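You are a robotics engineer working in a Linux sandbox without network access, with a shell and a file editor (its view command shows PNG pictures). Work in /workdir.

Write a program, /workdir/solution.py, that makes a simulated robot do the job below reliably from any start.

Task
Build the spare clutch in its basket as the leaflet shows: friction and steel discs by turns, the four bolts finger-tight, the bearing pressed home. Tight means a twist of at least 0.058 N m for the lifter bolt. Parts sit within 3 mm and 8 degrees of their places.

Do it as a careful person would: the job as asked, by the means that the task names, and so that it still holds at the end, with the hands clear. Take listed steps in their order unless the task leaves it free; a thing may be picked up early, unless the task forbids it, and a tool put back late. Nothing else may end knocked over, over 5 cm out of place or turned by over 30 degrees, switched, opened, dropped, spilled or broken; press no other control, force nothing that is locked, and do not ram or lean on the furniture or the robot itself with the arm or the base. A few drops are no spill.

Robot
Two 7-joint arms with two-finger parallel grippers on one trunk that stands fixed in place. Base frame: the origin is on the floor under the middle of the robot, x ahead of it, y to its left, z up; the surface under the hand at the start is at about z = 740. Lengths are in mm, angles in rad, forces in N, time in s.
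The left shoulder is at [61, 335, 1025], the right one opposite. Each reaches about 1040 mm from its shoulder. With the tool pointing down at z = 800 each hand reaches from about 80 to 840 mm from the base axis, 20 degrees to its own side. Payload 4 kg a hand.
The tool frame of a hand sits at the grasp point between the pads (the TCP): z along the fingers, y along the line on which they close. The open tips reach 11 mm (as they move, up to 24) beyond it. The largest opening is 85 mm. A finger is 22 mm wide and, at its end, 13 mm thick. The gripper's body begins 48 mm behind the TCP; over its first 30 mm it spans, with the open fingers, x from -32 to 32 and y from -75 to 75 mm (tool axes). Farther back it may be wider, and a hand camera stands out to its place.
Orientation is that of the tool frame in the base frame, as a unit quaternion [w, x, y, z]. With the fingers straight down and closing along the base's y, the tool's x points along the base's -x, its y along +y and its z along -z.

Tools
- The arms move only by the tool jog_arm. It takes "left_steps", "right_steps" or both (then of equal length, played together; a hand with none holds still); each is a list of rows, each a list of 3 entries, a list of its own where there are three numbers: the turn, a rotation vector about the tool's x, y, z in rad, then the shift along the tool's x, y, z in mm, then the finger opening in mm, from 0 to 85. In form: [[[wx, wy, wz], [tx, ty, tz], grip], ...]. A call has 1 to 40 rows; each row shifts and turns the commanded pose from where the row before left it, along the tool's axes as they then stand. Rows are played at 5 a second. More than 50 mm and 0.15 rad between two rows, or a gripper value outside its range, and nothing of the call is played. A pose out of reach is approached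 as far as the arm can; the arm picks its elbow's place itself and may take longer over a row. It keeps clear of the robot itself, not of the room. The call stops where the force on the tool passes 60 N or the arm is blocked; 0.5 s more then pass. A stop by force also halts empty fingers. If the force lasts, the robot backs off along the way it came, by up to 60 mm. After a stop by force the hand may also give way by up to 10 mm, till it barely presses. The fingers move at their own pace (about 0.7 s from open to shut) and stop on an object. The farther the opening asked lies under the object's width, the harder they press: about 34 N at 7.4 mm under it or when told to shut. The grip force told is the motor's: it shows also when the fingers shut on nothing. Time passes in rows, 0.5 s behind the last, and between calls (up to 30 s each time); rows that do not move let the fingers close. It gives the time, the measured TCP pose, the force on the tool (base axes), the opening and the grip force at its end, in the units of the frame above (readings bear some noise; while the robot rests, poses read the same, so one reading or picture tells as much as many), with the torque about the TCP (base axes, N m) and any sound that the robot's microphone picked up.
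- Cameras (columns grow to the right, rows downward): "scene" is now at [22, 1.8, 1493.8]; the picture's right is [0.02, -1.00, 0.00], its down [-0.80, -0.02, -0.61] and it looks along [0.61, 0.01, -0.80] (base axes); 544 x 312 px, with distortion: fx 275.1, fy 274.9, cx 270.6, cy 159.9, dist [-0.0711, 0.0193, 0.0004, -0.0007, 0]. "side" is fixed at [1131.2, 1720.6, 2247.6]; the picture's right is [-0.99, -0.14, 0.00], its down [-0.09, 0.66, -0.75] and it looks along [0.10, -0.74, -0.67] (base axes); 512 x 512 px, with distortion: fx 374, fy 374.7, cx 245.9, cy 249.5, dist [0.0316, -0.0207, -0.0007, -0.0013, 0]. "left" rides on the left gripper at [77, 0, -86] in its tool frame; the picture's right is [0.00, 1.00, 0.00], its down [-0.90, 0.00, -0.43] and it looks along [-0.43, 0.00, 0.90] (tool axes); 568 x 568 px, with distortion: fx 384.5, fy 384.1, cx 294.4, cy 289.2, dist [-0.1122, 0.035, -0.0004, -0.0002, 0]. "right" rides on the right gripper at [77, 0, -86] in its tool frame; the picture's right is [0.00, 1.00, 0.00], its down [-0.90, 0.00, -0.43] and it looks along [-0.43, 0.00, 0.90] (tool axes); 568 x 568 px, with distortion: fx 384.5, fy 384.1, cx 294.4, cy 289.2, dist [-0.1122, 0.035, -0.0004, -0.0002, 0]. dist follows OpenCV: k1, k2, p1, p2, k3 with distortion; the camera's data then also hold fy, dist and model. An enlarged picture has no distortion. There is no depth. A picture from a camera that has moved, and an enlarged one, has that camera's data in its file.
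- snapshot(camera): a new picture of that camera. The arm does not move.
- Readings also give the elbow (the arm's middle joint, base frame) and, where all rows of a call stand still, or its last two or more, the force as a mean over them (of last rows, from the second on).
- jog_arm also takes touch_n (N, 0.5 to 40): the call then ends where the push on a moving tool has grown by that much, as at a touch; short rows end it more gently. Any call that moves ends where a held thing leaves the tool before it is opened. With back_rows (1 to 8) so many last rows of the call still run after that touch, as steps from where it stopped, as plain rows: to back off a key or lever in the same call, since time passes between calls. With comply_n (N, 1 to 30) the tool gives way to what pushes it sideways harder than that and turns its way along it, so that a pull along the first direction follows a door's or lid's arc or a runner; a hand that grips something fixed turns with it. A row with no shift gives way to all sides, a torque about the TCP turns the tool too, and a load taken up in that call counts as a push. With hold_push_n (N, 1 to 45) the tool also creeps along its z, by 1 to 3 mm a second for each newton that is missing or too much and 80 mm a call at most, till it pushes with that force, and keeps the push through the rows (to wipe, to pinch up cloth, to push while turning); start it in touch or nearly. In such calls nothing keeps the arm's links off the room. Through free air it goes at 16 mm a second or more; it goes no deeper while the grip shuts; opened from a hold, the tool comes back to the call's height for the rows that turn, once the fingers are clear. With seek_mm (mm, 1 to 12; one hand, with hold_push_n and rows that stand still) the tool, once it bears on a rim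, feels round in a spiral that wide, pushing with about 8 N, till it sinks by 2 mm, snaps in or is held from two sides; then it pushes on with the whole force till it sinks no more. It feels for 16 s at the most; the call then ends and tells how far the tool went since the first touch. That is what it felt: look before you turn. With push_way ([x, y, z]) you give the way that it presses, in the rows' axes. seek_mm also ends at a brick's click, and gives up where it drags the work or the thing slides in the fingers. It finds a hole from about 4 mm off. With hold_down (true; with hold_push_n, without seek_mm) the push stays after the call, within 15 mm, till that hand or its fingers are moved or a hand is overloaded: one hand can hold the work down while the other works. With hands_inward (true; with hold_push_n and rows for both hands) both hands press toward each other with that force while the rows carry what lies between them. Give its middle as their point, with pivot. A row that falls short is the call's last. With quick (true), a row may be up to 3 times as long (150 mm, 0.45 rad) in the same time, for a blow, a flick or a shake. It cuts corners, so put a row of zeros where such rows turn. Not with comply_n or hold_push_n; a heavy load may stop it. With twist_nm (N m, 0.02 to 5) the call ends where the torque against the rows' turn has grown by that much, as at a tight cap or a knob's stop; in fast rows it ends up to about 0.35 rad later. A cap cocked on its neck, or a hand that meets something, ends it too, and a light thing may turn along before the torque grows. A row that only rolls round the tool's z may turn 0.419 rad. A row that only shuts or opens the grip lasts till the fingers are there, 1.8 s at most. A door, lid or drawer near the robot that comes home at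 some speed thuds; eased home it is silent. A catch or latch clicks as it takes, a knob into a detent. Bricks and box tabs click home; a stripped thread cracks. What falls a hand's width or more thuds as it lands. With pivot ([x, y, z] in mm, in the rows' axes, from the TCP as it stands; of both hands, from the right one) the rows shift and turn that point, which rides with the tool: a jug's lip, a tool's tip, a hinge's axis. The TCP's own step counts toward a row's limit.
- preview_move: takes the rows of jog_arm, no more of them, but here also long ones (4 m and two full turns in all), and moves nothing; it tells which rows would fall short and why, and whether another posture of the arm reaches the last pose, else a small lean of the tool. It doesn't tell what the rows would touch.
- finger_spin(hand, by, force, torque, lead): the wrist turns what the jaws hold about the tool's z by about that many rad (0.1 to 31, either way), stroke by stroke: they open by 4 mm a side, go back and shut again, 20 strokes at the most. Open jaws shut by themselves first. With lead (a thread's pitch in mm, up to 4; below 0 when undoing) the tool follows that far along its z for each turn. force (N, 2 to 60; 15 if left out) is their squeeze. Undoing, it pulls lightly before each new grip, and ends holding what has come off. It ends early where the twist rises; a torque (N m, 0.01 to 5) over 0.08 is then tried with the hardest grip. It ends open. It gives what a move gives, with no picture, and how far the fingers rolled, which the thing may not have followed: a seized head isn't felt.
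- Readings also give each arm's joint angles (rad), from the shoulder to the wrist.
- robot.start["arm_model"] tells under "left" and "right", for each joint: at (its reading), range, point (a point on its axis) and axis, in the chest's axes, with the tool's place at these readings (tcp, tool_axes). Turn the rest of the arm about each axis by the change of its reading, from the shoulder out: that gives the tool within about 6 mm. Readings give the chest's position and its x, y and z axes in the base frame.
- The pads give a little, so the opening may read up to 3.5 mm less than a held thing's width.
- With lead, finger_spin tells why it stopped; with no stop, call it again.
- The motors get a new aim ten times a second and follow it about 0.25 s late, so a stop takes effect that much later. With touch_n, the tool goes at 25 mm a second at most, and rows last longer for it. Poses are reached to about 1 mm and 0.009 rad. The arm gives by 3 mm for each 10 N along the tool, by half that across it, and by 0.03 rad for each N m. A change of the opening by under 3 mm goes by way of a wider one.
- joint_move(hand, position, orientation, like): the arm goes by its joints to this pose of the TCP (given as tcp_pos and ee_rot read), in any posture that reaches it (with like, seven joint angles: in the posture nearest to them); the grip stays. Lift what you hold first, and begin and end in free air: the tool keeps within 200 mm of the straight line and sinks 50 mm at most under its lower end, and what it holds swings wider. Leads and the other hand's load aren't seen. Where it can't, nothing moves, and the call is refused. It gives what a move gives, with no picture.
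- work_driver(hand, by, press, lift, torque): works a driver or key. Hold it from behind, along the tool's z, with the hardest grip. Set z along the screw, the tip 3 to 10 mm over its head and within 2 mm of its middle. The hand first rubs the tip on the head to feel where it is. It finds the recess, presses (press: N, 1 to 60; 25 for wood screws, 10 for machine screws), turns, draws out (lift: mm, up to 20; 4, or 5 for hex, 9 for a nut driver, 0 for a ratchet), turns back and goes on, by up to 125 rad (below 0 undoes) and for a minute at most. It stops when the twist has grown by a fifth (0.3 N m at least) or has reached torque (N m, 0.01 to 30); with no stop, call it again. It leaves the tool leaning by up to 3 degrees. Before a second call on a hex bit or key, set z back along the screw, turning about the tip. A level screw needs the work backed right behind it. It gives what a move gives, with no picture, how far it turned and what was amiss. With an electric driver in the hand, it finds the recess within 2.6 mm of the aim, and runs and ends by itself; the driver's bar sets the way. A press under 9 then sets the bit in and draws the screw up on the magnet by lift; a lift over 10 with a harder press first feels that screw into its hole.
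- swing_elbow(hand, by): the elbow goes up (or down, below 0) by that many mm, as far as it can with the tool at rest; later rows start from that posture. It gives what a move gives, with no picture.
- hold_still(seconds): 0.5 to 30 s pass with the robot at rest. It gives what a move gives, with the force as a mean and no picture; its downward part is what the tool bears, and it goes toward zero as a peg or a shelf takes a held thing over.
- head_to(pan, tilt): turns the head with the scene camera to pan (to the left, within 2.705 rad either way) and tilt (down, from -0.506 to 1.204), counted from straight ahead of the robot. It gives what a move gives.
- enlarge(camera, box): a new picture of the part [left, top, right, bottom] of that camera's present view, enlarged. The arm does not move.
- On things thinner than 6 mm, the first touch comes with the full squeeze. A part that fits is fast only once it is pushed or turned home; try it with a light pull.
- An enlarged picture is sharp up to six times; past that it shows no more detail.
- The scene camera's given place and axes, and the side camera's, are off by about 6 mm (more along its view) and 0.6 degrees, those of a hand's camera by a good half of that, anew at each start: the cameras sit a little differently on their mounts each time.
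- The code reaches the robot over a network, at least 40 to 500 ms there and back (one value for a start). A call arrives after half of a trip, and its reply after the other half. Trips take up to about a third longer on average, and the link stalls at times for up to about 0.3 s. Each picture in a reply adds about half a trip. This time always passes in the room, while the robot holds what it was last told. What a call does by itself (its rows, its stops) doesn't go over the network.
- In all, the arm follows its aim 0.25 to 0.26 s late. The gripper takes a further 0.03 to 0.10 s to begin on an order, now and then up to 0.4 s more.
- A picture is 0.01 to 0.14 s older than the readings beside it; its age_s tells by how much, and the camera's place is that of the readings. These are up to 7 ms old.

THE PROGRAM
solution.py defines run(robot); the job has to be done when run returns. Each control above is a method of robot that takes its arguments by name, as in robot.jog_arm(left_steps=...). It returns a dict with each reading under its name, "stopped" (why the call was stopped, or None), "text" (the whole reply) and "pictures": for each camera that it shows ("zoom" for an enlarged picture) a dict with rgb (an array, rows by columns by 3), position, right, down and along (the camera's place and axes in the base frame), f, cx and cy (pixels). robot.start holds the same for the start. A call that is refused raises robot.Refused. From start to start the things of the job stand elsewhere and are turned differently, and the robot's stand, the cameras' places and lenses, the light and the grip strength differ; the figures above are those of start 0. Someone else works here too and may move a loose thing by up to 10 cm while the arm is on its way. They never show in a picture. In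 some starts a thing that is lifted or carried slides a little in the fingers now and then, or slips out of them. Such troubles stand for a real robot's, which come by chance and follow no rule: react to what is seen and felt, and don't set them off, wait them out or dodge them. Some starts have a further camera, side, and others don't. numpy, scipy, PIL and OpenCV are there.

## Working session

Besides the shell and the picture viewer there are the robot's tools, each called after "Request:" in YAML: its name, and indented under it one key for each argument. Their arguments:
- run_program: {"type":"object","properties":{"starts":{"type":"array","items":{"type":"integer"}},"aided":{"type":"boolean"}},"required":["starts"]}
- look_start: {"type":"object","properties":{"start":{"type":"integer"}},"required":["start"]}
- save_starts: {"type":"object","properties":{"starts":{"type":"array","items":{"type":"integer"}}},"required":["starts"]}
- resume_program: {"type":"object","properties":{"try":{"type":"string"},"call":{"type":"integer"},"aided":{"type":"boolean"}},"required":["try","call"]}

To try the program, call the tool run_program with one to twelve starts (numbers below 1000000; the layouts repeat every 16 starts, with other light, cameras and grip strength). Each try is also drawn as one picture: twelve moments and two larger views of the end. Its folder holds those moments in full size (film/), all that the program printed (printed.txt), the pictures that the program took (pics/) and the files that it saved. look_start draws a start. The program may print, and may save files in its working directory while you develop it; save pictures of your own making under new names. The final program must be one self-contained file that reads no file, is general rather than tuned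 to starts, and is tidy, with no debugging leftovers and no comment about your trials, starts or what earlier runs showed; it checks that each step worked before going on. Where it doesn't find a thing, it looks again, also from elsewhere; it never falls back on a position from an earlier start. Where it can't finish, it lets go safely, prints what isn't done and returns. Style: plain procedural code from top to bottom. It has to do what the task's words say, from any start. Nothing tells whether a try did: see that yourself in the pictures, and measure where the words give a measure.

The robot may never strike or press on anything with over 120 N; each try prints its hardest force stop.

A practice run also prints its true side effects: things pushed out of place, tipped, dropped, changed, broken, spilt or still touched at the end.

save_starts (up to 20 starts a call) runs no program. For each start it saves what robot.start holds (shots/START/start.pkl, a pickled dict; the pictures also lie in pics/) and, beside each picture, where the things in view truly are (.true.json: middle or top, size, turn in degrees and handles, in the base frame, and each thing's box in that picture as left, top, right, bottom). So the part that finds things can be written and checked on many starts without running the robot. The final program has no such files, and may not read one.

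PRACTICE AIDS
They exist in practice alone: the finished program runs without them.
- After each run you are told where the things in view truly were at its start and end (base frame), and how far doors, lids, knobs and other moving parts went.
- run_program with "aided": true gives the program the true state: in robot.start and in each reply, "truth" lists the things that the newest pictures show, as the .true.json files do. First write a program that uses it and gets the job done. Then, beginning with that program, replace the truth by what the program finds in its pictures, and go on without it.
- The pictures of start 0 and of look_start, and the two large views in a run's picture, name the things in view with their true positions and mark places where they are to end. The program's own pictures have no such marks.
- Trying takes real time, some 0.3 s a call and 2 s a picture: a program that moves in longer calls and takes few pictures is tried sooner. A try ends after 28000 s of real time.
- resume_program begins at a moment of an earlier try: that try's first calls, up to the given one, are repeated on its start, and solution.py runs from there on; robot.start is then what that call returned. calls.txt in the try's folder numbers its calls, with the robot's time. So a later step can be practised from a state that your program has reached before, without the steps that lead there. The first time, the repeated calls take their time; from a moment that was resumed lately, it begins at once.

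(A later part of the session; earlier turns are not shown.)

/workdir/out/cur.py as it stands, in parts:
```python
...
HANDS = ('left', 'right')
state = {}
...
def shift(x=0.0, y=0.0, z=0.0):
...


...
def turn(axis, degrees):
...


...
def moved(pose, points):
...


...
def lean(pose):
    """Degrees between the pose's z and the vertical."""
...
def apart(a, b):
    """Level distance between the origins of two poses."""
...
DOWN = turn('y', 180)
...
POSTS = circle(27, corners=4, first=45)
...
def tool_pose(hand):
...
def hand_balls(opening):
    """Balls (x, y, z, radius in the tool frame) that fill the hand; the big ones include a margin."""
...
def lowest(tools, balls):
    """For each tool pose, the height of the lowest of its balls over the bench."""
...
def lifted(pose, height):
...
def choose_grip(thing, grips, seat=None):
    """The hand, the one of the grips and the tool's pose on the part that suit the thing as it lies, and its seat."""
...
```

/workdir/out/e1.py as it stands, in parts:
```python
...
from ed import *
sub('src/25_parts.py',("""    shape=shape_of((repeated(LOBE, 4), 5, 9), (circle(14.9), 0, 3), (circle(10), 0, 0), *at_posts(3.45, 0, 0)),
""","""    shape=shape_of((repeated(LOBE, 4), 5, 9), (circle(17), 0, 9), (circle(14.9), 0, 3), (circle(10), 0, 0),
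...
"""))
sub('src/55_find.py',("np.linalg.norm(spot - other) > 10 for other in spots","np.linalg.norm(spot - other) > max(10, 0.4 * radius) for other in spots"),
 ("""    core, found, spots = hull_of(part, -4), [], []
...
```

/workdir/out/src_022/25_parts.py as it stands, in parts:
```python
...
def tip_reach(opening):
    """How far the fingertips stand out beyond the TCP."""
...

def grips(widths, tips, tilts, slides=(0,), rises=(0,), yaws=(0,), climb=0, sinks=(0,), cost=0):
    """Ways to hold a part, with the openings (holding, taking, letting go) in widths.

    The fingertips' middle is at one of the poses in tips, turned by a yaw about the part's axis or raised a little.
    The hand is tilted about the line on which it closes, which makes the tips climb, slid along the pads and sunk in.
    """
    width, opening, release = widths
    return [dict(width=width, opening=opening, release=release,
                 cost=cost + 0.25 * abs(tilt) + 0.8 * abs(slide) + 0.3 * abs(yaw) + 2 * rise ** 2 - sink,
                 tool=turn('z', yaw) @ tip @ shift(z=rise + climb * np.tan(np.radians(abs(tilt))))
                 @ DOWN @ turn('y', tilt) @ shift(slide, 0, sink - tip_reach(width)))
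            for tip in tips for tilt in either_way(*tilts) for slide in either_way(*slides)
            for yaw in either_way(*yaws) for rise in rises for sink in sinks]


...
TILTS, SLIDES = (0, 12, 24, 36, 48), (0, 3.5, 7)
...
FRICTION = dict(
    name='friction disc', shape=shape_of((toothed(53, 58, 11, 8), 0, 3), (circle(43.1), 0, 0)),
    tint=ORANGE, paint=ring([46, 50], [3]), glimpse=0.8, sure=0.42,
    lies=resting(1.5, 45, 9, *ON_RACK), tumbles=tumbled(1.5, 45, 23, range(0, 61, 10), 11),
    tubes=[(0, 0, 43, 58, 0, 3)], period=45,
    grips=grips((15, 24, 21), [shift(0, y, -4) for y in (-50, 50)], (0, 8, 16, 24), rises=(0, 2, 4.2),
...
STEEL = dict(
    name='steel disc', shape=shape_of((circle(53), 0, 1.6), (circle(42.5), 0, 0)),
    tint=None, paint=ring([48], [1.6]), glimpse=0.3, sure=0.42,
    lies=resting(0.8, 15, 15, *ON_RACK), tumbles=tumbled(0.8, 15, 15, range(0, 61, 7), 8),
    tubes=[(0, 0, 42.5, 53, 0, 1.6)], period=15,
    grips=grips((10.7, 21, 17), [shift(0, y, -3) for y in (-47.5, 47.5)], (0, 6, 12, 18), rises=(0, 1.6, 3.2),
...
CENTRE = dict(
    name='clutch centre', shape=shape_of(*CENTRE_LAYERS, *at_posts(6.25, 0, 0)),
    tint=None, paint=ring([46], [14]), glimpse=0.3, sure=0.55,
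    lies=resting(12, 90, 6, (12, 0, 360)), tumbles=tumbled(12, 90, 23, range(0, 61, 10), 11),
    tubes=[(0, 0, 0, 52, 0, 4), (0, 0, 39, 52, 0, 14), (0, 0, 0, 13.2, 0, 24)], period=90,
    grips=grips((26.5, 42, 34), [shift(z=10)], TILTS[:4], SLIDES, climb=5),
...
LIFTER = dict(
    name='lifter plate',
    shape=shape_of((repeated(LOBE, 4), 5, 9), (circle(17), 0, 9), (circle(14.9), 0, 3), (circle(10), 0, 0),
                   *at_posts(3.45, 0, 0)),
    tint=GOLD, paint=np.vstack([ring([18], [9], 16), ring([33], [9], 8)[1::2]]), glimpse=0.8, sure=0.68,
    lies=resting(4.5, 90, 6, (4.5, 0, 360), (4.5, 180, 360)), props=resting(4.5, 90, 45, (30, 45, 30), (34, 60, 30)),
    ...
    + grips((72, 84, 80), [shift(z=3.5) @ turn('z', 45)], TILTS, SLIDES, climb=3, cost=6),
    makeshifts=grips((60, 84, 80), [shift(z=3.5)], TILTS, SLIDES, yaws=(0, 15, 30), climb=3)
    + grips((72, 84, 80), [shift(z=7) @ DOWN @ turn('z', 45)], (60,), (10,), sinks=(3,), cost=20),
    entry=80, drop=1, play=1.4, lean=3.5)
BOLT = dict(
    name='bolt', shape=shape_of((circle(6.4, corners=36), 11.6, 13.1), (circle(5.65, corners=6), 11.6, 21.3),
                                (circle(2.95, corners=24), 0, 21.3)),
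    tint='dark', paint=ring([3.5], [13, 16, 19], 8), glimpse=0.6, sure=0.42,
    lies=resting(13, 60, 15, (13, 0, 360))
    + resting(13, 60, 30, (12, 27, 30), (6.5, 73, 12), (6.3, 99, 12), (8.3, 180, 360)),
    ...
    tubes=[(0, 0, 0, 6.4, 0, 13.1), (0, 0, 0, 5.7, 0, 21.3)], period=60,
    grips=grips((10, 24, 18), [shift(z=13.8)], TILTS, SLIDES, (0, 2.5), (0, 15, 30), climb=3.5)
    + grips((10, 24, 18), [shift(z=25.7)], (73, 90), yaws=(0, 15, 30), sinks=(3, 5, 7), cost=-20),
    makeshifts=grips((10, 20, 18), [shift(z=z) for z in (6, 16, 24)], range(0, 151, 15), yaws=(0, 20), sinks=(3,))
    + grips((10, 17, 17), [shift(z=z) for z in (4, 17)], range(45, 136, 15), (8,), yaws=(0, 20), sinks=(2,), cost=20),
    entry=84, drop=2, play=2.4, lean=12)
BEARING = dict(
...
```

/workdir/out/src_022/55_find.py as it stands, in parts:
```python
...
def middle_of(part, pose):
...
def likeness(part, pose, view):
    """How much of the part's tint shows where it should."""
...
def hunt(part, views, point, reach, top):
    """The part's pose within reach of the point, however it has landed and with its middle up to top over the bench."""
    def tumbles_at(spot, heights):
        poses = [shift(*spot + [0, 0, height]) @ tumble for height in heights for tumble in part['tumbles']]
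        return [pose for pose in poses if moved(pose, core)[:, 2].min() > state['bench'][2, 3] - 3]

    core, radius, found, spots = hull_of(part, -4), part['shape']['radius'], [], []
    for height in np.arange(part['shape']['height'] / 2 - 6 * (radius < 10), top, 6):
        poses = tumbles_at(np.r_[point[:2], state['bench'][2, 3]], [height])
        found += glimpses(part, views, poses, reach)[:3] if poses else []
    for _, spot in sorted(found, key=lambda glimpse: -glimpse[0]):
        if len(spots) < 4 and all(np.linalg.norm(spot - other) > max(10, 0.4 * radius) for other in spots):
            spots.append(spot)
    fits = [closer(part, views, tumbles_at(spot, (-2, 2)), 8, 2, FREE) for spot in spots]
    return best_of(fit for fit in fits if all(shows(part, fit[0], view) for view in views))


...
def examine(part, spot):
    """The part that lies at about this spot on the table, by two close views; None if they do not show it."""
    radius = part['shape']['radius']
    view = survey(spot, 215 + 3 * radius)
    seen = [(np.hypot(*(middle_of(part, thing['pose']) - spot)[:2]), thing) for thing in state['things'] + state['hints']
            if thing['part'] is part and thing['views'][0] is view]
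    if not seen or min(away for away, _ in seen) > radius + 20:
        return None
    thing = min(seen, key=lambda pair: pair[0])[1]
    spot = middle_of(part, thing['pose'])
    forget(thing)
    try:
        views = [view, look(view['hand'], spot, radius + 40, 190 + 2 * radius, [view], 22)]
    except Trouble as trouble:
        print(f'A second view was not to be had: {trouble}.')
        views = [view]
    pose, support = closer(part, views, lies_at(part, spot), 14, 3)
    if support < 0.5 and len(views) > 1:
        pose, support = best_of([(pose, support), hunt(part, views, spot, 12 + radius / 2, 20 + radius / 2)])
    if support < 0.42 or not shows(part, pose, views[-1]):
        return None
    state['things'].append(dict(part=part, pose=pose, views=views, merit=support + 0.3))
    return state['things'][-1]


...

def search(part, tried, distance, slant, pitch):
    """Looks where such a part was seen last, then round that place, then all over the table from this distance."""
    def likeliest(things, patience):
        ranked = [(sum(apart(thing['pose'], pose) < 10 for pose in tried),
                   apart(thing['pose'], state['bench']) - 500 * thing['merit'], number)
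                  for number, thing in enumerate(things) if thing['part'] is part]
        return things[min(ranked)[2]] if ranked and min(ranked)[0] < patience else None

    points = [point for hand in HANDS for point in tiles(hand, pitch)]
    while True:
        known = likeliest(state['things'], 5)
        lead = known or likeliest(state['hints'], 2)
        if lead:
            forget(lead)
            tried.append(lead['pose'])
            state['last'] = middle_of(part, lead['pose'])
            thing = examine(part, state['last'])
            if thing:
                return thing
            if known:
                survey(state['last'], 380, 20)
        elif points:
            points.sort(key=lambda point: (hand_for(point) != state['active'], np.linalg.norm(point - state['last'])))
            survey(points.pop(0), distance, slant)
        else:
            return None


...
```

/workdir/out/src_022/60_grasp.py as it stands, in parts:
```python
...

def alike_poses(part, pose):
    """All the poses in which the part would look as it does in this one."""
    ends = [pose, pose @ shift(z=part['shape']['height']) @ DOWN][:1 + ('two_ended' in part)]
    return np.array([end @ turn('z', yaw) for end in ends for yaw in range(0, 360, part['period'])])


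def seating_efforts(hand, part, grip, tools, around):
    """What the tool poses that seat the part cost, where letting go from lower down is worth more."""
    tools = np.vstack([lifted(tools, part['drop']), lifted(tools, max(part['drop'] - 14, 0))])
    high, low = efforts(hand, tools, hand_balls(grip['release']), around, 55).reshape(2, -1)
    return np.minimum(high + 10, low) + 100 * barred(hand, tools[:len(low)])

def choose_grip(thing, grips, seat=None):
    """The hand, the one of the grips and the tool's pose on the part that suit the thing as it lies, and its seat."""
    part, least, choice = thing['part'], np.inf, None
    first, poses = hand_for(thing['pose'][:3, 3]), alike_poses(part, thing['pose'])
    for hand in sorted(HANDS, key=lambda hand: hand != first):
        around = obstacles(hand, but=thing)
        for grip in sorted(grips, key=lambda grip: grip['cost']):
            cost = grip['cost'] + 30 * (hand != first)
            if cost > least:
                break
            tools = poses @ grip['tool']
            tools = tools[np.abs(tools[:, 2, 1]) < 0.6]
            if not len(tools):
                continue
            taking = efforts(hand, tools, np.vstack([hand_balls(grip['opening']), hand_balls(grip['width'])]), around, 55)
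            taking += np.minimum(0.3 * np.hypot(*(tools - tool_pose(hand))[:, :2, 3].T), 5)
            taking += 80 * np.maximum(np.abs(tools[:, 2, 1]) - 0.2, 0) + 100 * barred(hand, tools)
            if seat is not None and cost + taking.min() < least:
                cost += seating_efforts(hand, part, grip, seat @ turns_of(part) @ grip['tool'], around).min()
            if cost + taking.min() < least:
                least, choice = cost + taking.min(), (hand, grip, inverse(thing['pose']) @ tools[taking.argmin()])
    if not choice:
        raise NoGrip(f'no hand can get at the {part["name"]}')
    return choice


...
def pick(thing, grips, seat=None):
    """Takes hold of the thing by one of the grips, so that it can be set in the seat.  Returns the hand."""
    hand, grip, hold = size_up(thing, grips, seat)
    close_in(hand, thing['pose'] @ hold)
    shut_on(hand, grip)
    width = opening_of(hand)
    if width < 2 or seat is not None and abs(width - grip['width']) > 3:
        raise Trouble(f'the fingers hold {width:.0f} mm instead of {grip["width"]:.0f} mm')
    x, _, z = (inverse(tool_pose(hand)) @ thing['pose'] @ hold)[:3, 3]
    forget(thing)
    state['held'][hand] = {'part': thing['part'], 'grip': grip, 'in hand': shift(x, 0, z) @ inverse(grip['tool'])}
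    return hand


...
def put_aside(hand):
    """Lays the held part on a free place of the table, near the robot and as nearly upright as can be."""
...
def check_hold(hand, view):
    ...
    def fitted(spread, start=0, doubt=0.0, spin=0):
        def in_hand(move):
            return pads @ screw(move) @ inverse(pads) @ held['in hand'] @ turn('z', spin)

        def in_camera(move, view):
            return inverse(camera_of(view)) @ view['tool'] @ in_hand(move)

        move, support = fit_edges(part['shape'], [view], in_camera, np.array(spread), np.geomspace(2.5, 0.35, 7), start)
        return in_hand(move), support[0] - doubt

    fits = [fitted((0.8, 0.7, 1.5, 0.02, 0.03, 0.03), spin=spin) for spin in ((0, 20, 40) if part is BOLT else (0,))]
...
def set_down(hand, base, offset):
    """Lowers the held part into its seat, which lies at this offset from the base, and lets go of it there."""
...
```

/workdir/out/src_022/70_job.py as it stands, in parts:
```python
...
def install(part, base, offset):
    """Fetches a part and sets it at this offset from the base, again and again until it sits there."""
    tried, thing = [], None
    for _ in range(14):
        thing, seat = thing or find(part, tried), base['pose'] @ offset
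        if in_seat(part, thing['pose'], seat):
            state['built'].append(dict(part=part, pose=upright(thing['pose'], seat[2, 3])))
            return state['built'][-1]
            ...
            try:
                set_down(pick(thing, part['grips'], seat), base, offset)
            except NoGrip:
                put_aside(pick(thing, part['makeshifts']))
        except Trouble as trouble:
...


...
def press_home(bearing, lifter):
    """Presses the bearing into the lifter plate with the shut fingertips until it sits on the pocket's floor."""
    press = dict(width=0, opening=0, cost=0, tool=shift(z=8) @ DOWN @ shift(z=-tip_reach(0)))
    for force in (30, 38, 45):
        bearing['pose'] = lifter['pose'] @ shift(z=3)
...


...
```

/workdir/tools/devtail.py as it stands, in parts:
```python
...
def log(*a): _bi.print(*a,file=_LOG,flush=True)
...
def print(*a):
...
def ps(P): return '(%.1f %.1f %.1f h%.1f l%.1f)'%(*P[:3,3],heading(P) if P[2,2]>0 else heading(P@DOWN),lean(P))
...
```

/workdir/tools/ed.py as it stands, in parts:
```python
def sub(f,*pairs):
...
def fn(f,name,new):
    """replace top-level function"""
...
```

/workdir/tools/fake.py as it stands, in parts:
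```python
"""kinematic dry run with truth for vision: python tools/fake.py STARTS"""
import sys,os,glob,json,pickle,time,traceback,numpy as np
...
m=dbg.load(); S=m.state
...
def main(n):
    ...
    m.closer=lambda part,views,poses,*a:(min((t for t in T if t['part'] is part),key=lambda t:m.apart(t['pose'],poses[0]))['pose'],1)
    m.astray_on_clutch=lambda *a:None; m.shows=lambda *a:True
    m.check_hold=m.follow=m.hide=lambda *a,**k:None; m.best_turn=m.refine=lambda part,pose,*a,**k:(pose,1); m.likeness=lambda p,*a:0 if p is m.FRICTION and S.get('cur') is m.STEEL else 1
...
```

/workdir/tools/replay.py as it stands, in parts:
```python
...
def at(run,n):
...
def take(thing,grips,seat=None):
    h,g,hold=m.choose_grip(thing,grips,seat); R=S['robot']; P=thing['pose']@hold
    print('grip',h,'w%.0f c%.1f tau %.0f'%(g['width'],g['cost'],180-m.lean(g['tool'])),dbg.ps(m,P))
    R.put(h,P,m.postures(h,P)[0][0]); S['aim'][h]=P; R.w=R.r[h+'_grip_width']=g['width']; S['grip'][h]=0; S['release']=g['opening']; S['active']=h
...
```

```bash
cd /workdir && python - <<'EOF'
import cv2,numpy as np
im=cv2.imread('runs/022_start62/v078.png')[:,:,::-1]; s=im.shape[0]/400; print(im.shape)
for p in [(140,150),(200,160),(265,145),(155,230),(200,255),(265,265),(150,200),(50,50)]: print(p,im[int(p[1]*s),int(p[0]*s)])
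EOF
cat > out/e2.py <<'EOF'
import sys; sys.path.insert(0,'tools')
from ed import *
sub('src/25_parts.py',
("""    + grips((10, 24, 18), [shift(z=25.7)], (73, 90), yaws=(0, 15, 30), sinks=(3, 5, 7), cost=-20),
    makeshifts=grips((10, 20, 18), [shift(z=z) for z in (6, 16, 24)], range(0, 151, 15), yaws=(0, 20), sinks=(3,))
    + grips((10, 17, 17), [shift(z=z) for z in (4, 17)], range(45, 136, 15), (8,), yaws=(0, 20), sinks=(2,), cost=20),
""","""    + grips((10, 24, 18), [shift(z=25.7)], (73, 82, 90), sinks=(0, 1.5, 3, 5, 7), cost=-20),
    makeshifts=grips((10, 20, 18), [shift(z=z) for z in (6, 16, 24)], range(0, 151, 15), yaws=(0, 20), sinks=(3,))
    + grips((10, 17, 17), [shift(z=z) for z in (4, 17)], range(45, 136, 15), (8,), yaws=(0, 20), sinks=(2,), cost=20),
"""),
("""    makeshifts=grips((60, 84, 80), [shift(z=3.5)], TILTS, SLIDES, yaws=(0, 15, 30), climb=3)
""","""    makeshifts=grips((71, 84, 80), [shift(z=3.5) @ turn('z', 45)], (*TILTS, 60), SLIDES, yaws=(0, 8), climb=3)
    + grips((49, 66, 60), [shift(z=3.5)], TILTS, SLIDES, yaws=(0, 15), climb=3, cost=40)
"""))
fn('src/60_grasp.py','alike_poses','''
def alike_poses(part, pose):
    """All the poses in which the part would look as it does in this one.

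    A round part that leans, and a bolt, which rolls as it is squeezed, count as turned so that their y is level.
    """
    if part['period'] in (15, 60) and 15 < lean(pose) < 165:
        pose = pose @ turn('z', np.degrees(np.arctan2(pose[2, 1], pose[2, 0])))
    ends = [pose, pose @ shift(z=part['shape']['height']) @ DOWN][:1 + ('two_ended' in part)]
    return np.array([end @ turn('z', yaw) for end in ends for yaw in range(0, 360, part['period'])])
''')
sub('src/60_grasp.py',
("        return in_hand(move), support[0] - doubt\n","        return in_hand(move) @ turn('z', -spin), support[0] - doubt\n"),
("""    if width < 2 or seat is not None and abs(width - grip['width']) > 3:
""","""    if width < 2 or seat is not None and abs(width - grip['width']) > 3:
        state['barred'][hand].append(tool_pose(hand))
"""))
sub('src/55_find.py',
("    if support < 0.42 or not shows(part, pose, views[-1]):","    if support < 0.42 or not shows(part, pose, views):"),
("if all(shows(part, fit[0], view) for view in views))","if shows(part, fit[0], views))"))
fn('src/55_find.py','shows','''
def shows(part, pose, views):
    """Whether the colour there speaks for the part; a grey one has to cover the friction disc under it.

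    Glare can wash a colour out, so one view that has it is enough.
    """
    if part is STEEL or part is CENTRE:
        return all(likeness(FRICTION, lifted(pose, 9 * (part is CENTRE)), view) < 0.4 for view in views)
    return part is BOLT or any(likeness(part, pose, view) > 0.3 for view in views)
''')
sub('src/55_find.py',('''def search(part''','''def bolt_against(thing):
    """The bolt, if any, that stands so close to the thing that it could be pinched or lifted with it."""
    middle, radius = middle_of(thing['part'], thing['pose']), thing['part']['shape']['radius']
    pose, support = hunt(BOLT, thing['views'], middle, radius + 4, 16)
    if support < 0.45 or np.hypot(*(middle_of(BOLT, pose) - middle)[:2]) > radius + 4:
        return None
    state['things'] = [other for other in state['things'] if other['part'] is not BOLT or apart(other['pose'], pose) > 15]
    state['things'].append(dict(part=BOLT, pose=pose, views=thing['views'], merit=support + 0.3))
    return state['things'][-1]


def search(part'''))
sub('src/70_job.py',
("shows(part, pose, views[-1])","shows(part, pose, views)"),
("""    tried, thing = [], None
    for _ in range(14):
""","""    tried, thing, state['barred'] = [], None, {hand: [] for hand in HANDS}
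    for attempt in range(14):
"""),
("""            try:
                set_down(pick(thing, part['grips'], seat), base, offset)
""","""            try:
                bolt = bolt_against(thing) if part is LIFTER and attempt < 3 else None
                if bolt:
                    put_aside(pick(bolt, BOLT['grips']))
                else:
                    set_down(pick(thing, part['grips'], seat), base, offset)
"""))
sub('tools/fake.py',("m.astray_on_clutch=lambda *a:None;","m.astray_on_clutch=m.bolt_against=lambda *a:None;"))
EOF
python out/e2.py; grep -n "shows(" src/* tools/*.py out/t*.py | cut -c1-140
cat > out/t12.py <<'EOF'
import sys,glob,re,time; sys.path.insert(0,'/workdir/tools')
import numpy as np
from replay import *
for run in sys.argv[1:]:
    L=open('runs/%s/log.txt'%run).read().split('\n')
    for i,l in enumerate(L):
        if l.startswith('  find -> LIFTER'):
            ns=[int(x) for x in re.findall(r'pic v(\d+)','\n'.join(L[max(0,i-12):i]))][-2:]
            vs=[dbg.V(m,run,n) for n in ns]; x,y,z,h=map(float,re.search(r'\((\S+) (\S+) (\S+) h(\S+)',l).groups())
            t=time.time(); pose,s=m.hunt(m.BOLT,vs,np.array([x,y,z+4.5]),40.4,16)
            print(run,ns,'%.2f'%s,dbg.ps(m,pose),'away %.0f'%np.hypot(*(m.middle_of(m.BOLT,pose)-[x,y,z])[:2]),'%.1fs'%(time.time()-t)); break
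EOF
OMP_NUM_THREADS=1 python out/t12.py 022_start54 019_start38 022_start52 022_start53 022_start55 022_start56 022_start57 022_start58 022_start59 022_start60 022_start61 022_start63 019_start32 019_start33 019_start34
```

```text
(568, 568, 3)
(140, 150) [255 255 205]
(200, 160) [255 255 233]
(265, 145) [255 255 231]
(155, 230) [254 254 254]
(200, 255) [255 255 255]
(265, 265) [255 255 255]
(150, 200) [255 255 239]
(50, 50) [153 171 163]
src/55_find.py:42:def shows(part, pose, views):
src/55_find.py:110:    return best_of(fit for fit in fits if shows(part, fit[0], views))
src/55_find.py:205:    if support < 0.42 or not shows(part, pose, views):
src/70_job.py:26:        if support > part['sure'] and shows(part, pose, views) and in_seat(part, pose, seat):
out/t9.py:9:    print(run,dbg.ps(m,pose),'lean %.0f'%m.lean(pose),'%.2f'%s,m.middle_of(part,pose).round(),[(t['centre'],t['tilt']) for t in 
022_start54 [90, 91] 0.65 (710.4 -327.8 740.1 h167.2 l26.6) away 26 12.4s
019_start38 [145, 146] 0.63 (708.2 -326.6 741.6 h165.0 l27.1) away 26 11.8s
022_start52 [85, 86] 0.30 (789.8 -293.5 735.0 h121.6 l35.5) away 2 13.1s
022_start53 [77, 78] 0.29 (865.7 -260.3 751.7 h-101.8 l61.8) away 30 12.8s
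022_start55 [81, 82] 0.30 (647.2 -281.6 734.7 h-130.6 l12.1) away 4 14.1s
022_start56 [77, 78] 0.30 (911.6 -230.4 753.2 h51.2 l41.9) away 4 9.7s
022_start57 [77, 78] 0.28 (579.1 -421.6 735.2 h-14.4 l9.7) away 5 13.2s
022_start58 [81, 82] 0.25 (648.9 -213.3 737.6 h155.2 l33.3) away 6 14.7s
022_start59 [81, 82] 0.25 (654.9 -230.2 747.2 h-98.5 l82.3) away 30 14.4s
022_start60 [77, 78] 0.28 (712.1 -438.2 760.2 h140.1 l22.8) away 1 12.1s
022_start61 [77, 78] 0.27 (689.0 -260.3 756.0 h21.5 l9.0) away 2 12.0s
022_start63 [77, 78] 0.28 (665.7 -306.4 758.6 h-2.0 l2.1) away 4 14.8s
019_start32 [112, 113] 0.28 (784.4 -278.8 759.9 h12.2 l8.4) away 3 13.8s
019_start33 [281, 282] 0.28 (767.0 -261.5 753.6 h-25.2 l37.7) away 30 14.2s
019_start34 [127, 128] 0.31 (505.3 -395.4 757.9 h-116.1 l11.3) away 30 14.4s
```

```bash
cd /workdir && cat > out/t11.py <<'EOF'
import sys,time; sys.path.insert(0,'/workdir/tools')
import numpy as np
from replay import *
rng=np.random.default_rng(0)
# leaning bolt
vs=[dbg.V(m,'022_start54',n) for n in (90,91)]; at('022_start54',91)
lif=dict(part=m.LIFTER,pose=m.shift(696.7,-300.9,739.2)@m.turn('z',33.8),views=vs,merit=1); S['things'].append(lif)
b=m.bolt_against(lif); h=take(b,m.BOLT['grips']); m.lay_down=lambda h:None; m.put_aside(h); print('aside',dbg.ps(m,m.tool_pose(h)@S['held'][h]['in hand']))
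# far lifter
at('022_start56',78); seat=S['built'][-5]['pose']@m.shift(z=30.7)
for hd in (12.7,0,22,30,45,60,75):
    lif=dict(part=m.LIFTER,pose=m.shift(921.2,-230,739.3)@m.turn('z',hd))
    for nm,gs,s in (('grip',m.LIFTER['grips'],seat),('make',m.LIFTER['makeshifts'],None)):
        try:
            h,g,hold=m.choose_grip(lif,gs,s); print(hd,nm,h,'w%.0f c%.1f'%(g['width'],g['cost']),dbg.ps(m,lif['pose']@hold)); break
        except m.NoGrip: print(hd,nm,'none')
# lying bolts
for run,n in (('022_start54',115),('022_start56',107),('022_start58',100)):
  at(run,n); lif=[t for t in S['built'] if t['part'] is m.LIFTER][0]; S['things']=[]; out=[]
  for k in range(12):
    ln,z=[(99.5,6.3),(95.5,6.6),(73,6.5),(102,6.3)][k%4]
    p=m.moved(S['bench'],[rng.uniform(-80,160),rng.uniform(-330,-110),0])
    pose=m.shift(*p[:2],p[2]+z+rng.uniform(-1.5,0.5))@m.turn('z',rng.uniform(0,360))@m.turn('y',ln)@m.turn('z',rng.uniform(0,60))@m.shift(z=-13)
    x,y=m.POSTS[k%4]
    try:
        h,g,hold=m.choose_grip(dict(part=m.BOLT,pose=pose),m.BOLT['grips'],lif['pose']@m.shift(x,y,1.7)); T=pose@hold
        out.append('%d:%s tau%.0f c%.1f tilt%.0f low%.1f'%(ln,h[0],180-m.lean(g['tool']),g['cost'],180-m.lean(T),m.lowest(T,m.hand_balls(10))))
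    except m.NoGrip: out.append('%d:NONE'%ln)
  print(run,' | '.join(out))
EOF
OMP_NUM_THREADS=1 python out/t11.py
```

```text
grip right w10 c3.0 tau 12 (699.8 -321.1 776.4 h-32.3 l14.6)
   jog right (699.8 -321.1 836.4 h-32.3 l14.6) 0.6965352524040034
   jm right (698.9 -321.3 861.5 h-32.3 l14.6) dq [-0.  -0.   0.  -0.  -0.   0.1  0. ] q [0.1 0.8 0.  1.3 0.2 0.9 2.4] off 0 sink 0
   jm right (520.0 -272.7 836.4 h-29.9 l12.0) dq [-0.  -0.1  0.   0.3 -0.3  0.2  0.3] q [ 0.   0.7  0.   1.6 -0.1  1.1  2.6] off 10 sink 1
aside (516.7 -270.0 798.2 h-29.9 l0.0)
12.7 grip none
12.7 make right w71 c17.0 (917.9 -228.5 761.9 h-24.3 l36.0)
0 grip right w72 c23.6 (916.4 -234.8 761.7 h-135.0 l48.0)
22 grip right w72 c20.6 (918.0 -228.7 761.6 h-23.0 l36.0)
30 grip right w72 c17.8 (915.2 -228.4 759.5 h-15.0 l36.0)
45 grip right w72 c20.6 (917.8 -230.0 761.6 h-0.0 l36.0)
60 grip right w72 c20.6 (917.9 -230.9 761.6 h-165.0 l36.0)
75 grip right w72 c17.8 (915.8 -233.1 759.5 h-150.0 l36.0)
022_start54 99:r tau90 c2.5 tilt9 low1.3 | 95:r tau73 c-1.8 tilt23 low1.7 | 73:r tau73 c-8.8 tilt0 low3.4 | 102:r tau90 c2.5 tilt12 low1.3 | 99:r tau82 c0.5 tilt17 low1.2 | 95:r tau73 c-1.8 tilt23 low2.2 | 73:r tau73 c-8.8 tilt0 low2.0 | 102:r tau90 c2.5 tilt12 low2.0 | 99:r tau82 c0.5 tilt17 low1.1 | 95:r tau90 c1.0 tilt6 low2.8 | 73:r tau73 c-8.8 tilt0 low3.5 | 102:r tau90 c2.5 tilt12 low1.8
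022_start56 99:r tau82 c0.5 tilt17 low0.1 | 95:r tau73 c-1.8 tilt23 low2.2 | 73:r tau82 c-4.5 tilt9 low3.2 | 102:r tau90 c2.5 tilt12 low2.2 | 99:r tau82 c0.5 tilt17 low1.0 | 95:NONE | 73:NONE | 102:NONE | 99:r tau90 c2.5 tilt10 low2.8 | 95:r tau90 c-0.5 tilt6 low1.9 | 73:r tau73 c-8.8 tilt0 low3.2 | 102:r tau90 c2.5 tilt12 low0.4
022_start58 99:l tau48 c17.6 tilt51 low3.6 | 95:r tau82 c0.5 tilt14 low2.2 | 73:r tau73 c-8.8 tilt0 low3.3 | 102:r tau82 c0.5 tilt20 low0.2 | 99:r tau82 c0.5 tilt17 low1.6 | 95:r tau73 c-1.8 tilt23 low1.9 | 73:r tau82 c-4.5 tilt9 low2.5 | 102:r tau90 c2.5 tilt12 low0.5 | 99:r tau82 c0.5 tilt17 low0.9 | 95:r tau73 c-1.8 tilt23 low2.0 | 73:r tau73 c-8.8 tilt0 low2.3 | 102:r tau82 c0.5 tilt20 low0.9
```

```bash
cd /workdir && cat > out/e3.py <<'EOF'
import sys; sys.path.insert(0,'tools')
from ed import *
sub('src/25_parts.py',
("""    grips=grips((10, 24, 18), [shift(z=13.8)], TILTS, SLIDES, (0, 2.5), (0, 15, 30), climb=3.5)
    + grips((10, 24, 18), [shift(z=25.7)], (73, 82, 90), sinks=(0, 1.5, 3, 5, 7), cost=-20),
""","""    grips=grips((10, 24, 18), [shift(z=13.8)], TILTS, SLIDES, (0, 2.5), (0, 15, 30), climb=3.5, steepest=65)
    + grips((10, 24, 18), [shift(z=25.7)], (73, 82, 90), sinks=(3, 5, 7), cost=-20)
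    + grips((10, 24, 18), [shift(z=25.7)], (90,), sinks=(1.5,), cost=-8),
"""),
("climb=0, sinks=(0,), cost=0):","climb=0, sinks=(0,), cost=0, steepest=180):"),
("""    The hand is tilted about the line on which it closes, which makes the tips climb, slid along the pads and sunk in.
""","""    The hand is tilted about the line on which it closes, which makes the tips climb, slid along the pads and sunk in.
    The grips serve for a part that leans by no more than steepest.
"""),
("return [dict(width=width, opening=opening, release=release,","return [dict(width=width, opening=opening, release=release, steepest=steepest,"))
sub('src/60_grasp.py',("            if not len(tools):\n","            if not len(tools) or lean(thing['pose']) > grip['steepest']:\n"))
sub('src/70_job.py',("    press = dict(width=0, opening=0, cost=0, tool=shift(z=8) @ DOWN @ shift(z=-tip_reach(0)))\n","    press = grips((0, 0, 0), [shift(z=8)], (0,))[0]\n"))
EOF
python out/e3.py
python - <<'EOF'
s=open('/workdir/out/t11.py').read()
s=s[:s.index('# leaning bolt')]+s[s.index('# lying bolts'):]
s=s.replace("S['things']=[]; out=[]","S['things']=[]; out=[]; S['built']=[t for t in S['built'] if t['part'] is not m.BOLT]").replace("out.append('%d:NONE'%ln)","out.append('%d:NONE %s'%(ln,np.r_[p[:2],pose[:2,2]].round(1)))")
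open('/workdir/out/t11b.py','w').write(s)
EOF
OMP_NUM_THREADS=1 python out/t11b.py
```

```text
022_start54 99:r tau90 c13.0 tilt9 low-0.2 | 95:r tau82 c-2.5 tilt14 low0.3 | 73:r tau73 c-8.8 tilt0 low3.4 | 102:r tau90 c13.0 tilt12 low-0.1 | 99:r tau90 c13.0 tilt10 low1.1 | 95:r tau82 c-2.5 tilt14 low0.8 | 73:r tau73 c-8.8 tilt0 low2.0 | 102:r tau90 c13.0 tilt12 low0.6 | 99:r tau90 c13.0 tilt10 low0.9 | 95:r tau90 c-0.5 tilt6 low1.3 | 73:r tau73 c-8.8 tilt0 low3.5 | 102:r tau90 c13.0 tilt12 low0.4
022_start56 99:r tau90 c13.0 tilt10 low-0.1 | 95:r tau82 c-2.5 tilt14 low0.7 | 73:r tau82 c-4.5 tilt9 low3.2 | 102:r tau90 c-0.5 tilt12 low-0.7 | 99:r tau90 c13.0 tilt9 low0.8 | 95:NONE [ 730.8 -103.8    0.7    0.7] | 73:NONE [777.2 -47.3   0.6  -0.7] | 102:NONE [ 784.2 -227.5    0.8   -0.6] | 99:r tau90 c-0.5 tilt10 low-0.2 | 95:r tau90 c-0.5 tilt6 low1.9 | 73:r tau73 c-8.8 tilt0 low3.2 | 102:r tau90 c13.0 tilt12 low-1.1
022_start58 99:NONE [ 338.2 -164.4   -0.9   -0.4] | 95:r tau82 c-2.5 tilt14 low-0.7 | 73:r tau73 c-8.8 tilt0 low3.3 | 102:r tau90 c13.0 tilt12 low0.0 | 99:r tau90 c-0.5 tilt10 low-0.1 | 95:r tau82 c-2.5 tilt14 low0.5 | 73:r tau82 c-4.5 tilt9 low2.5 | 102:r tau90 c13.0 tilt12 low-1.0 | 99:r tau90 c13.0 tilt10 low0.7 | 95:r tau82 c-2.5 tilt14 low0.5 | 73:r tau73 c-8.8 tilt0 low2.3 | 102:r tau90 c13.0 tilt12 low0.7
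```

```bash
cd /workdir && cat tools/droptail.py; grep -h -A14 "^== call.*tighten" runs/022_start52/log.txt | grep -v "pic v\|likeness" | sed 's/^ *//' | cut -c1-220 | head -60
```

```text
# ================= drop harness, development only
_RNG=[None]; _DROP=[0]
def _dropping(part):
    if _RNG[0] is None:
        seed=int(abs(state['robot'].start['left_tcp_pos'][0]*1000+state['robot'].start['right_tcp_pos'][1]*10)); _RNG[0]=np.random.default_rng(seed); _RNG.append(seed%3); log('SUBSET',_RNG[1],seed//3%2)
    if _RNG[1:] and len(_RNG)==2:
        _RNG.append(0)
        if _RNG[0].random()<0.35:
            log('SLANT GRIPS')
            for g in BOLT['grips']:
                if lean(g['tool'])<120: g['cost']+=30
    early=kind(part) in('PLATE','FRICTION','STEEL','CENTRE')
    return not early or _RNG[1]>0 and _RNG[0].random()<0.8
_install=install
def install(part,base,offset):
    _DROP[0]=_dropping(part); t0=state['now']['time_s']
    try: r=_install(part,base,offset)
    except Trouble as e:
        log('RESULT',kind(part),'FAILED',e)
        if kind(part) not in('SPRING','BOLT'): raise
        return dict(part=part,pose=base['pose']@offset)
    log('RESULT',kind(part),'ok %.0f s'%(state['now']['time_s']-t0)); return r
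_set_down=set_down
def set_down(hand,base,offset):
    if not _DROP[0]: return _set_down(hand,base,offset)
    _DROP[0]=0; R=_RNG[0]; held=state['held'][hand]; part=held['part']; offsets=offset@turns_of(part)
    tools=base['pose']@offsets@inverse(held['in hand']); goal=tools[seating_efforts(hand,part,held['grip'],tools,obstacles(hand)).argmin()]
    top=above_all(goal,load_balls(hand)); here=state['aim'][hand]; way=here[:3,3]-top[:3,3]; way[2]=0; u=R.random()
    if u<0.12: mode='pick'; rise(hand,R.uniform(25,65))
    elif u<0.27: mode='mid'; travel(hand,shift(*way*R.uniform(0.3,0.7))@top)
    elif u<0.72: d=R.uniform(3,70); mode='near%.0f'%d; travel(hand,shift(*way/np.linalg.norm(way)*d)@top)
    else: mode='hover'; travel(hand,goal)
    jog(hand,opening=opening_of(hand)+10); jog(hand,opening=0)
    log('DROP',kind(part),mode,pt(tool_pose(hand))); raise Trouble('dropped by the harness')
_astray=astray_on_clutch
def astray_on_clutch(part):
    keep=[]; _h=globals()['hunt']
    def spy(p,views,*a): keep.append(views); return _h(p,views,*a)
    globals()['hunt']=spy
    try: r=_astray(part)
    finally: globals()['hunt']=_h
    c=[t for t in TRUTH.get('last') or [] if _TN[kind(part)] in t['name'] and np.hypot(*(np.array(t['centre'][:2])-state['bench'][:2,3]))<100]
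    for b in state['built']:
        if b['part'] is part and c: c.remove(min(c,key=lambda t:np.linalg.norm(middle_of(part,b['pose'])-t['centre'])))
    good=bool(r and c and min(np.linalg.norm(middle_of(part,r['pose'])-t['centre']) for t in c)<6) or not(r or c)
    log('ASTRAY',kind(part),'OK' if good else 'MISS' if not r else 'WRONG',[v['n'] for v in keep[0]],ps(r['pose']) if r else None,[(np.round(t['centre']-state['bench'][:3,3]).tolist(),t['tilt']) for t in c])
    if good or not c: return r if good else None
    t=c[0]; ws=[w for w in part['tumbles'] if min(abs(lean(w)-t['tilt']),abs(lean(w)-180+t['tilt']))<12]
    if not ws: return None
    pose,s=closer(part,keep[0],[shift(*t['centre'])@shift(z=z)@w for w in ws for z in (-2,2)],3,2,FREE)
    return dict(part=part,pose=pose,views=keep[0]) if np.linalg.norm(middle_of(part,pose)-t['centre'])<6 else None
def tighten(*a): return 0
def true_up(*a): pass
def press_home(*a): pass
== call 443 t1053 cpu152 tighten 
choose_grip -> right w10 c0.0 (554.4 39.5 855.4 h145 l0.0)
444 1056 jm r (554.3 39.3 900.0 h145 l0.2) w17.8/0 F[0 0 0] e[-0.1 -0.2 -0.4]   
445 1057 jog r (554.4 39.2 900.0 h145 l0.3) w23.9/0 F[0 1 0]   
refine -> LIFTER (535.4 20.6 815.9 h-0.2 l0.0) from (535.5 20.5 816.0 h-0.2 l0.0) 0.70 T[[ 0.4 -0.4] z[816.0, 824.0] y-90.0 t0]
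best_turn -> BOLT (554.4 39.7 817.7 h29.5 l1.4) 0.68 T[[ 0.2 -0.3] z[817.0, 839.0] y149.0 t0]
choose_grip -> right w10 c0.0 (554.6 39.6 855.5 h149 l0.0)
447 1059 jm r (554.2 39.6 885.1 h149 l0.2) w23.9/0 F[1 0 0] e[-0.4  0.  -0.3]   
448 1060 jm r (554.3 39.6 885.5 h149 l0.3) w23.9/0 F[-1  1  0] e[-0.3  0.   0.1]   
449 1062 jog r (555.0 39.1 860.0 h149 l0.3) w23.9/0 F[0 0 0]   
450 1064 jog r (555.2 40.0 853.7 h149 l0.3) w23.9/0 F[1 0 0]   
451 1065 jm r (555.0 40.1 855.3 h149 l0.3) w23.9/0 F[1 0 0] e[ 0.4  0.5 -0.1]   
452 1137 finger_spin r (553.7 39.7 852.4 h39 l0.9) w16.0/0 F[0 0 0]   rolled 17.628/7 M[-0.02, 0.03, 0.01]
453 1206 finger_spin r (554.9 38.7 850.3 h39 l1.1) w16.0/0 F[1 1 1]   rolled 15.708/6 M[-0.01, 0.03, 0.01]
--
== call 457 t1236 cpu153 tighten 
choose_grip -> right w10 c0.0 (516.4 0.9 855.4 h144 l0.0)
458 1239 jm r (516.3 0.7 900.0 h144 l0.1) w19.9/0 F[0 0 0] e[-0.2 -0.2 -0.4]   
459 1241 jog r (516.4 0.8 900.0 h144 l0.2) w23.9/0 F[0 0 0]   
refine -> LIFTER (535.9 19.9 815.8 h-0.3 l0.0) from (535.6 20.4 816.0 h-0.3 l0.0) 0.73 T[[ 0.9 -0.1] z[815.0, 824.0] y-90.0 t0]
best_turn -> BOLT (517.5 0.5 817.5 h20.8 l1.0) 0.72 T[[ 1.4 -0.6] z[816.0, 838.0] y24.0 t0]
choose_grip -> right w10 c0.0 (516.7 0.9 855.3 h141 l0.0)
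461 1243 jm r (516.8 1.1 885.0 h141 l0.3) w23.9/0 F[ 0  0 -1] e[ 0.   0.2 -0.3]   
462 1244 jm r (516.8 1.0 885.2 h141 l0.3) w23.9/0 F[0 0 1] e[ 0.   0.1 -0.1]   
463 1246 jog r (516.0 0.5 859.9 h141 l0.1) w23.9/0 F[ 0  0 -1]   
464 1248 jog r (516.2 1.1 854.1 h141 l0.2) w23.9/0 F[0 0 0]   
465 1307 finger_spin r (516.9 1.0 852.6 h21 l0.6) w15.8/0 F[0 0 1]   rolled 14.661/6 M[0.01, 0.01, 0.01]
466 1382 finger_spin r (516.3 0.6 850.7 h-178 l1.2) w15.8/0 F[0 0 0] STOP it turns too hard, or the strokes slip, at about 0.10 N m  rolled 12.689/7 M[-0.01, -0.01, -0.01]
EXTRA {'left_mean force': [0.11, 0.05, 0.1], 'right_mean force': [-0.17, -0.31, -0.27], 'fingers rolled': 12.689, 'strokes': 7} it turns too hard, or the strokes slip, at about 0.10 N m
--
== call 469 t1385 cpu153 tighten 
choose_grip -> right w10 c0.0 (516.3 38.6 855.4 h179 l0.0)
470 1388 jm r (516.4 39.2 900.0 h180 l0.3) w20.1/0 F[0 0 0] e[ 0.   0.6 -0.4]   
471 1389 jog r (516.3 38.8 900.0 h180 l0.2) w23.8/0 F[1 0 1]   
refine -> LIFTER (535.0 20.4 815.9 h-0.6 l0.0) from (535.0 20.3 816.0 h-0.5 l0.0) 0.66 T[[ 1.  -0.6] z[815.0, 824.0] y-90.0 t0]
best_turn -> BOLT (516.2 39.3 817.6 h-6.8 l1.5) 0.74 T[[0.  0.1] z[817.0, 839.0] y-62.0 t0]
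choose_grip -> right w10 c0.0 (516.1 39.7 855.4 h173 l0.0)
473 1391 jm r (516.6 39.5 884.7 h173 l0.2) w23.8/0 F[0 0 0] e[ 0.5 -0.2 -0.7]   
474 1392 jm r (516.5 39.8 885.0 h173 l0.2) w23.8/0 F[1 0 0] e[ 0.4  0.1 -0.4]   
475 1395 jog r (516.7 39.2 859.4 h173 l0.2) w23.8/0 F[-1  0  0]   
476 1396 jog r (515.8 40.6 855.3 h173 l0.2) w23.8/0 F[0 0 1]   
477 1397 jm r (515.9 39.4 855.1 h173 l0.2) w23.8/0 F[ 1  0 -1] e[-0.2 -0.3 -0.3]   
478 1458 finger_spin r (516.5 38.2 852.8 h33 l0.8) w16.1/0 F[ 0 -1  0]   rolled 15.01/6 M[-0.02, 0.02, 0.01]
479 1526 finger_spin r (515.9 38.6 850.5 h33 l0.5) w16.1/0 F[0 0 0]   rolled 15.708/6 M[0.0, 0.02, 0.02]
--
== call 483 t1567 cpu154 tighten 
choose_grip -> right w10 c0.0 (554.2 1.4 855.4 h167 l0.0)
484 1569 jm r (554.8 1.4 900.2 h167 l0.4) w20.0/0 F[0 0 0] e[ 0.5  0.  -0.2]   
485 1570 jog r (554.4 1.6 900.0 h167 l0.2) w24.1/0 F[1 1 0]   
refine -> LIFTER (535.7 20.7 815.8 h0.1 l0.0) from (535.3 20.2 816.0 h0.2 l0.0) 0.71 T[[ 0.7 -0.3] z[815.0, 824.0] y-89.0 t0]
best_turn -> BOLT (554.9 1.6 817.6 h-18.2 l1.4) 0.74 T[[0.7 0.5] z[817.0, 839.0] y105.0 t0]
choose_grip -> right w10 c0.0 (554.8 1.7 855.4 h162 l0.0)
487 1572 jm r (554.2 1.4 885.0 h162 l0.2) w24.1/0 F[0 0 0] e[-0.6 -0.2 -0.4]   
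488 1573 jm r (554.4 1.4 885.4 h162 l0.2) w24.1/0 F[0 0 0] e[-0.4 -0.2  0. ]   
489 1575 jog r (555.0 2.0 859.2 h162 l0.3) w24.1/0 F[ 0 -1  0]   
490 1577 jog r (554.5 1.6 855.1 h162 l0.2) w24.1/0 F[0 0 0]   
491 1637 finger_spin r (555.6 1.2 853.1 h32 l0.9) w16.1/0 F[1 0 0]   rolled 14.835/6 M[0.02, 0.0, 0.0]
492 1706 finger_spin r (554.6 0.5 850.4 h31 l0.7) w16.1/0 F[0 0 0]   rolled 15.708/6 M[0.01, 0.01, -0.01]
493 1742 finger_spin r (555.1 0.6 850.0 h-180 l0.7) w16.1/0 F[0 0 0] STOP the twist at the wrist rose to the torque asked for  rolled 4.259/4 M[0.02, 0.04, -0.04]
--
```

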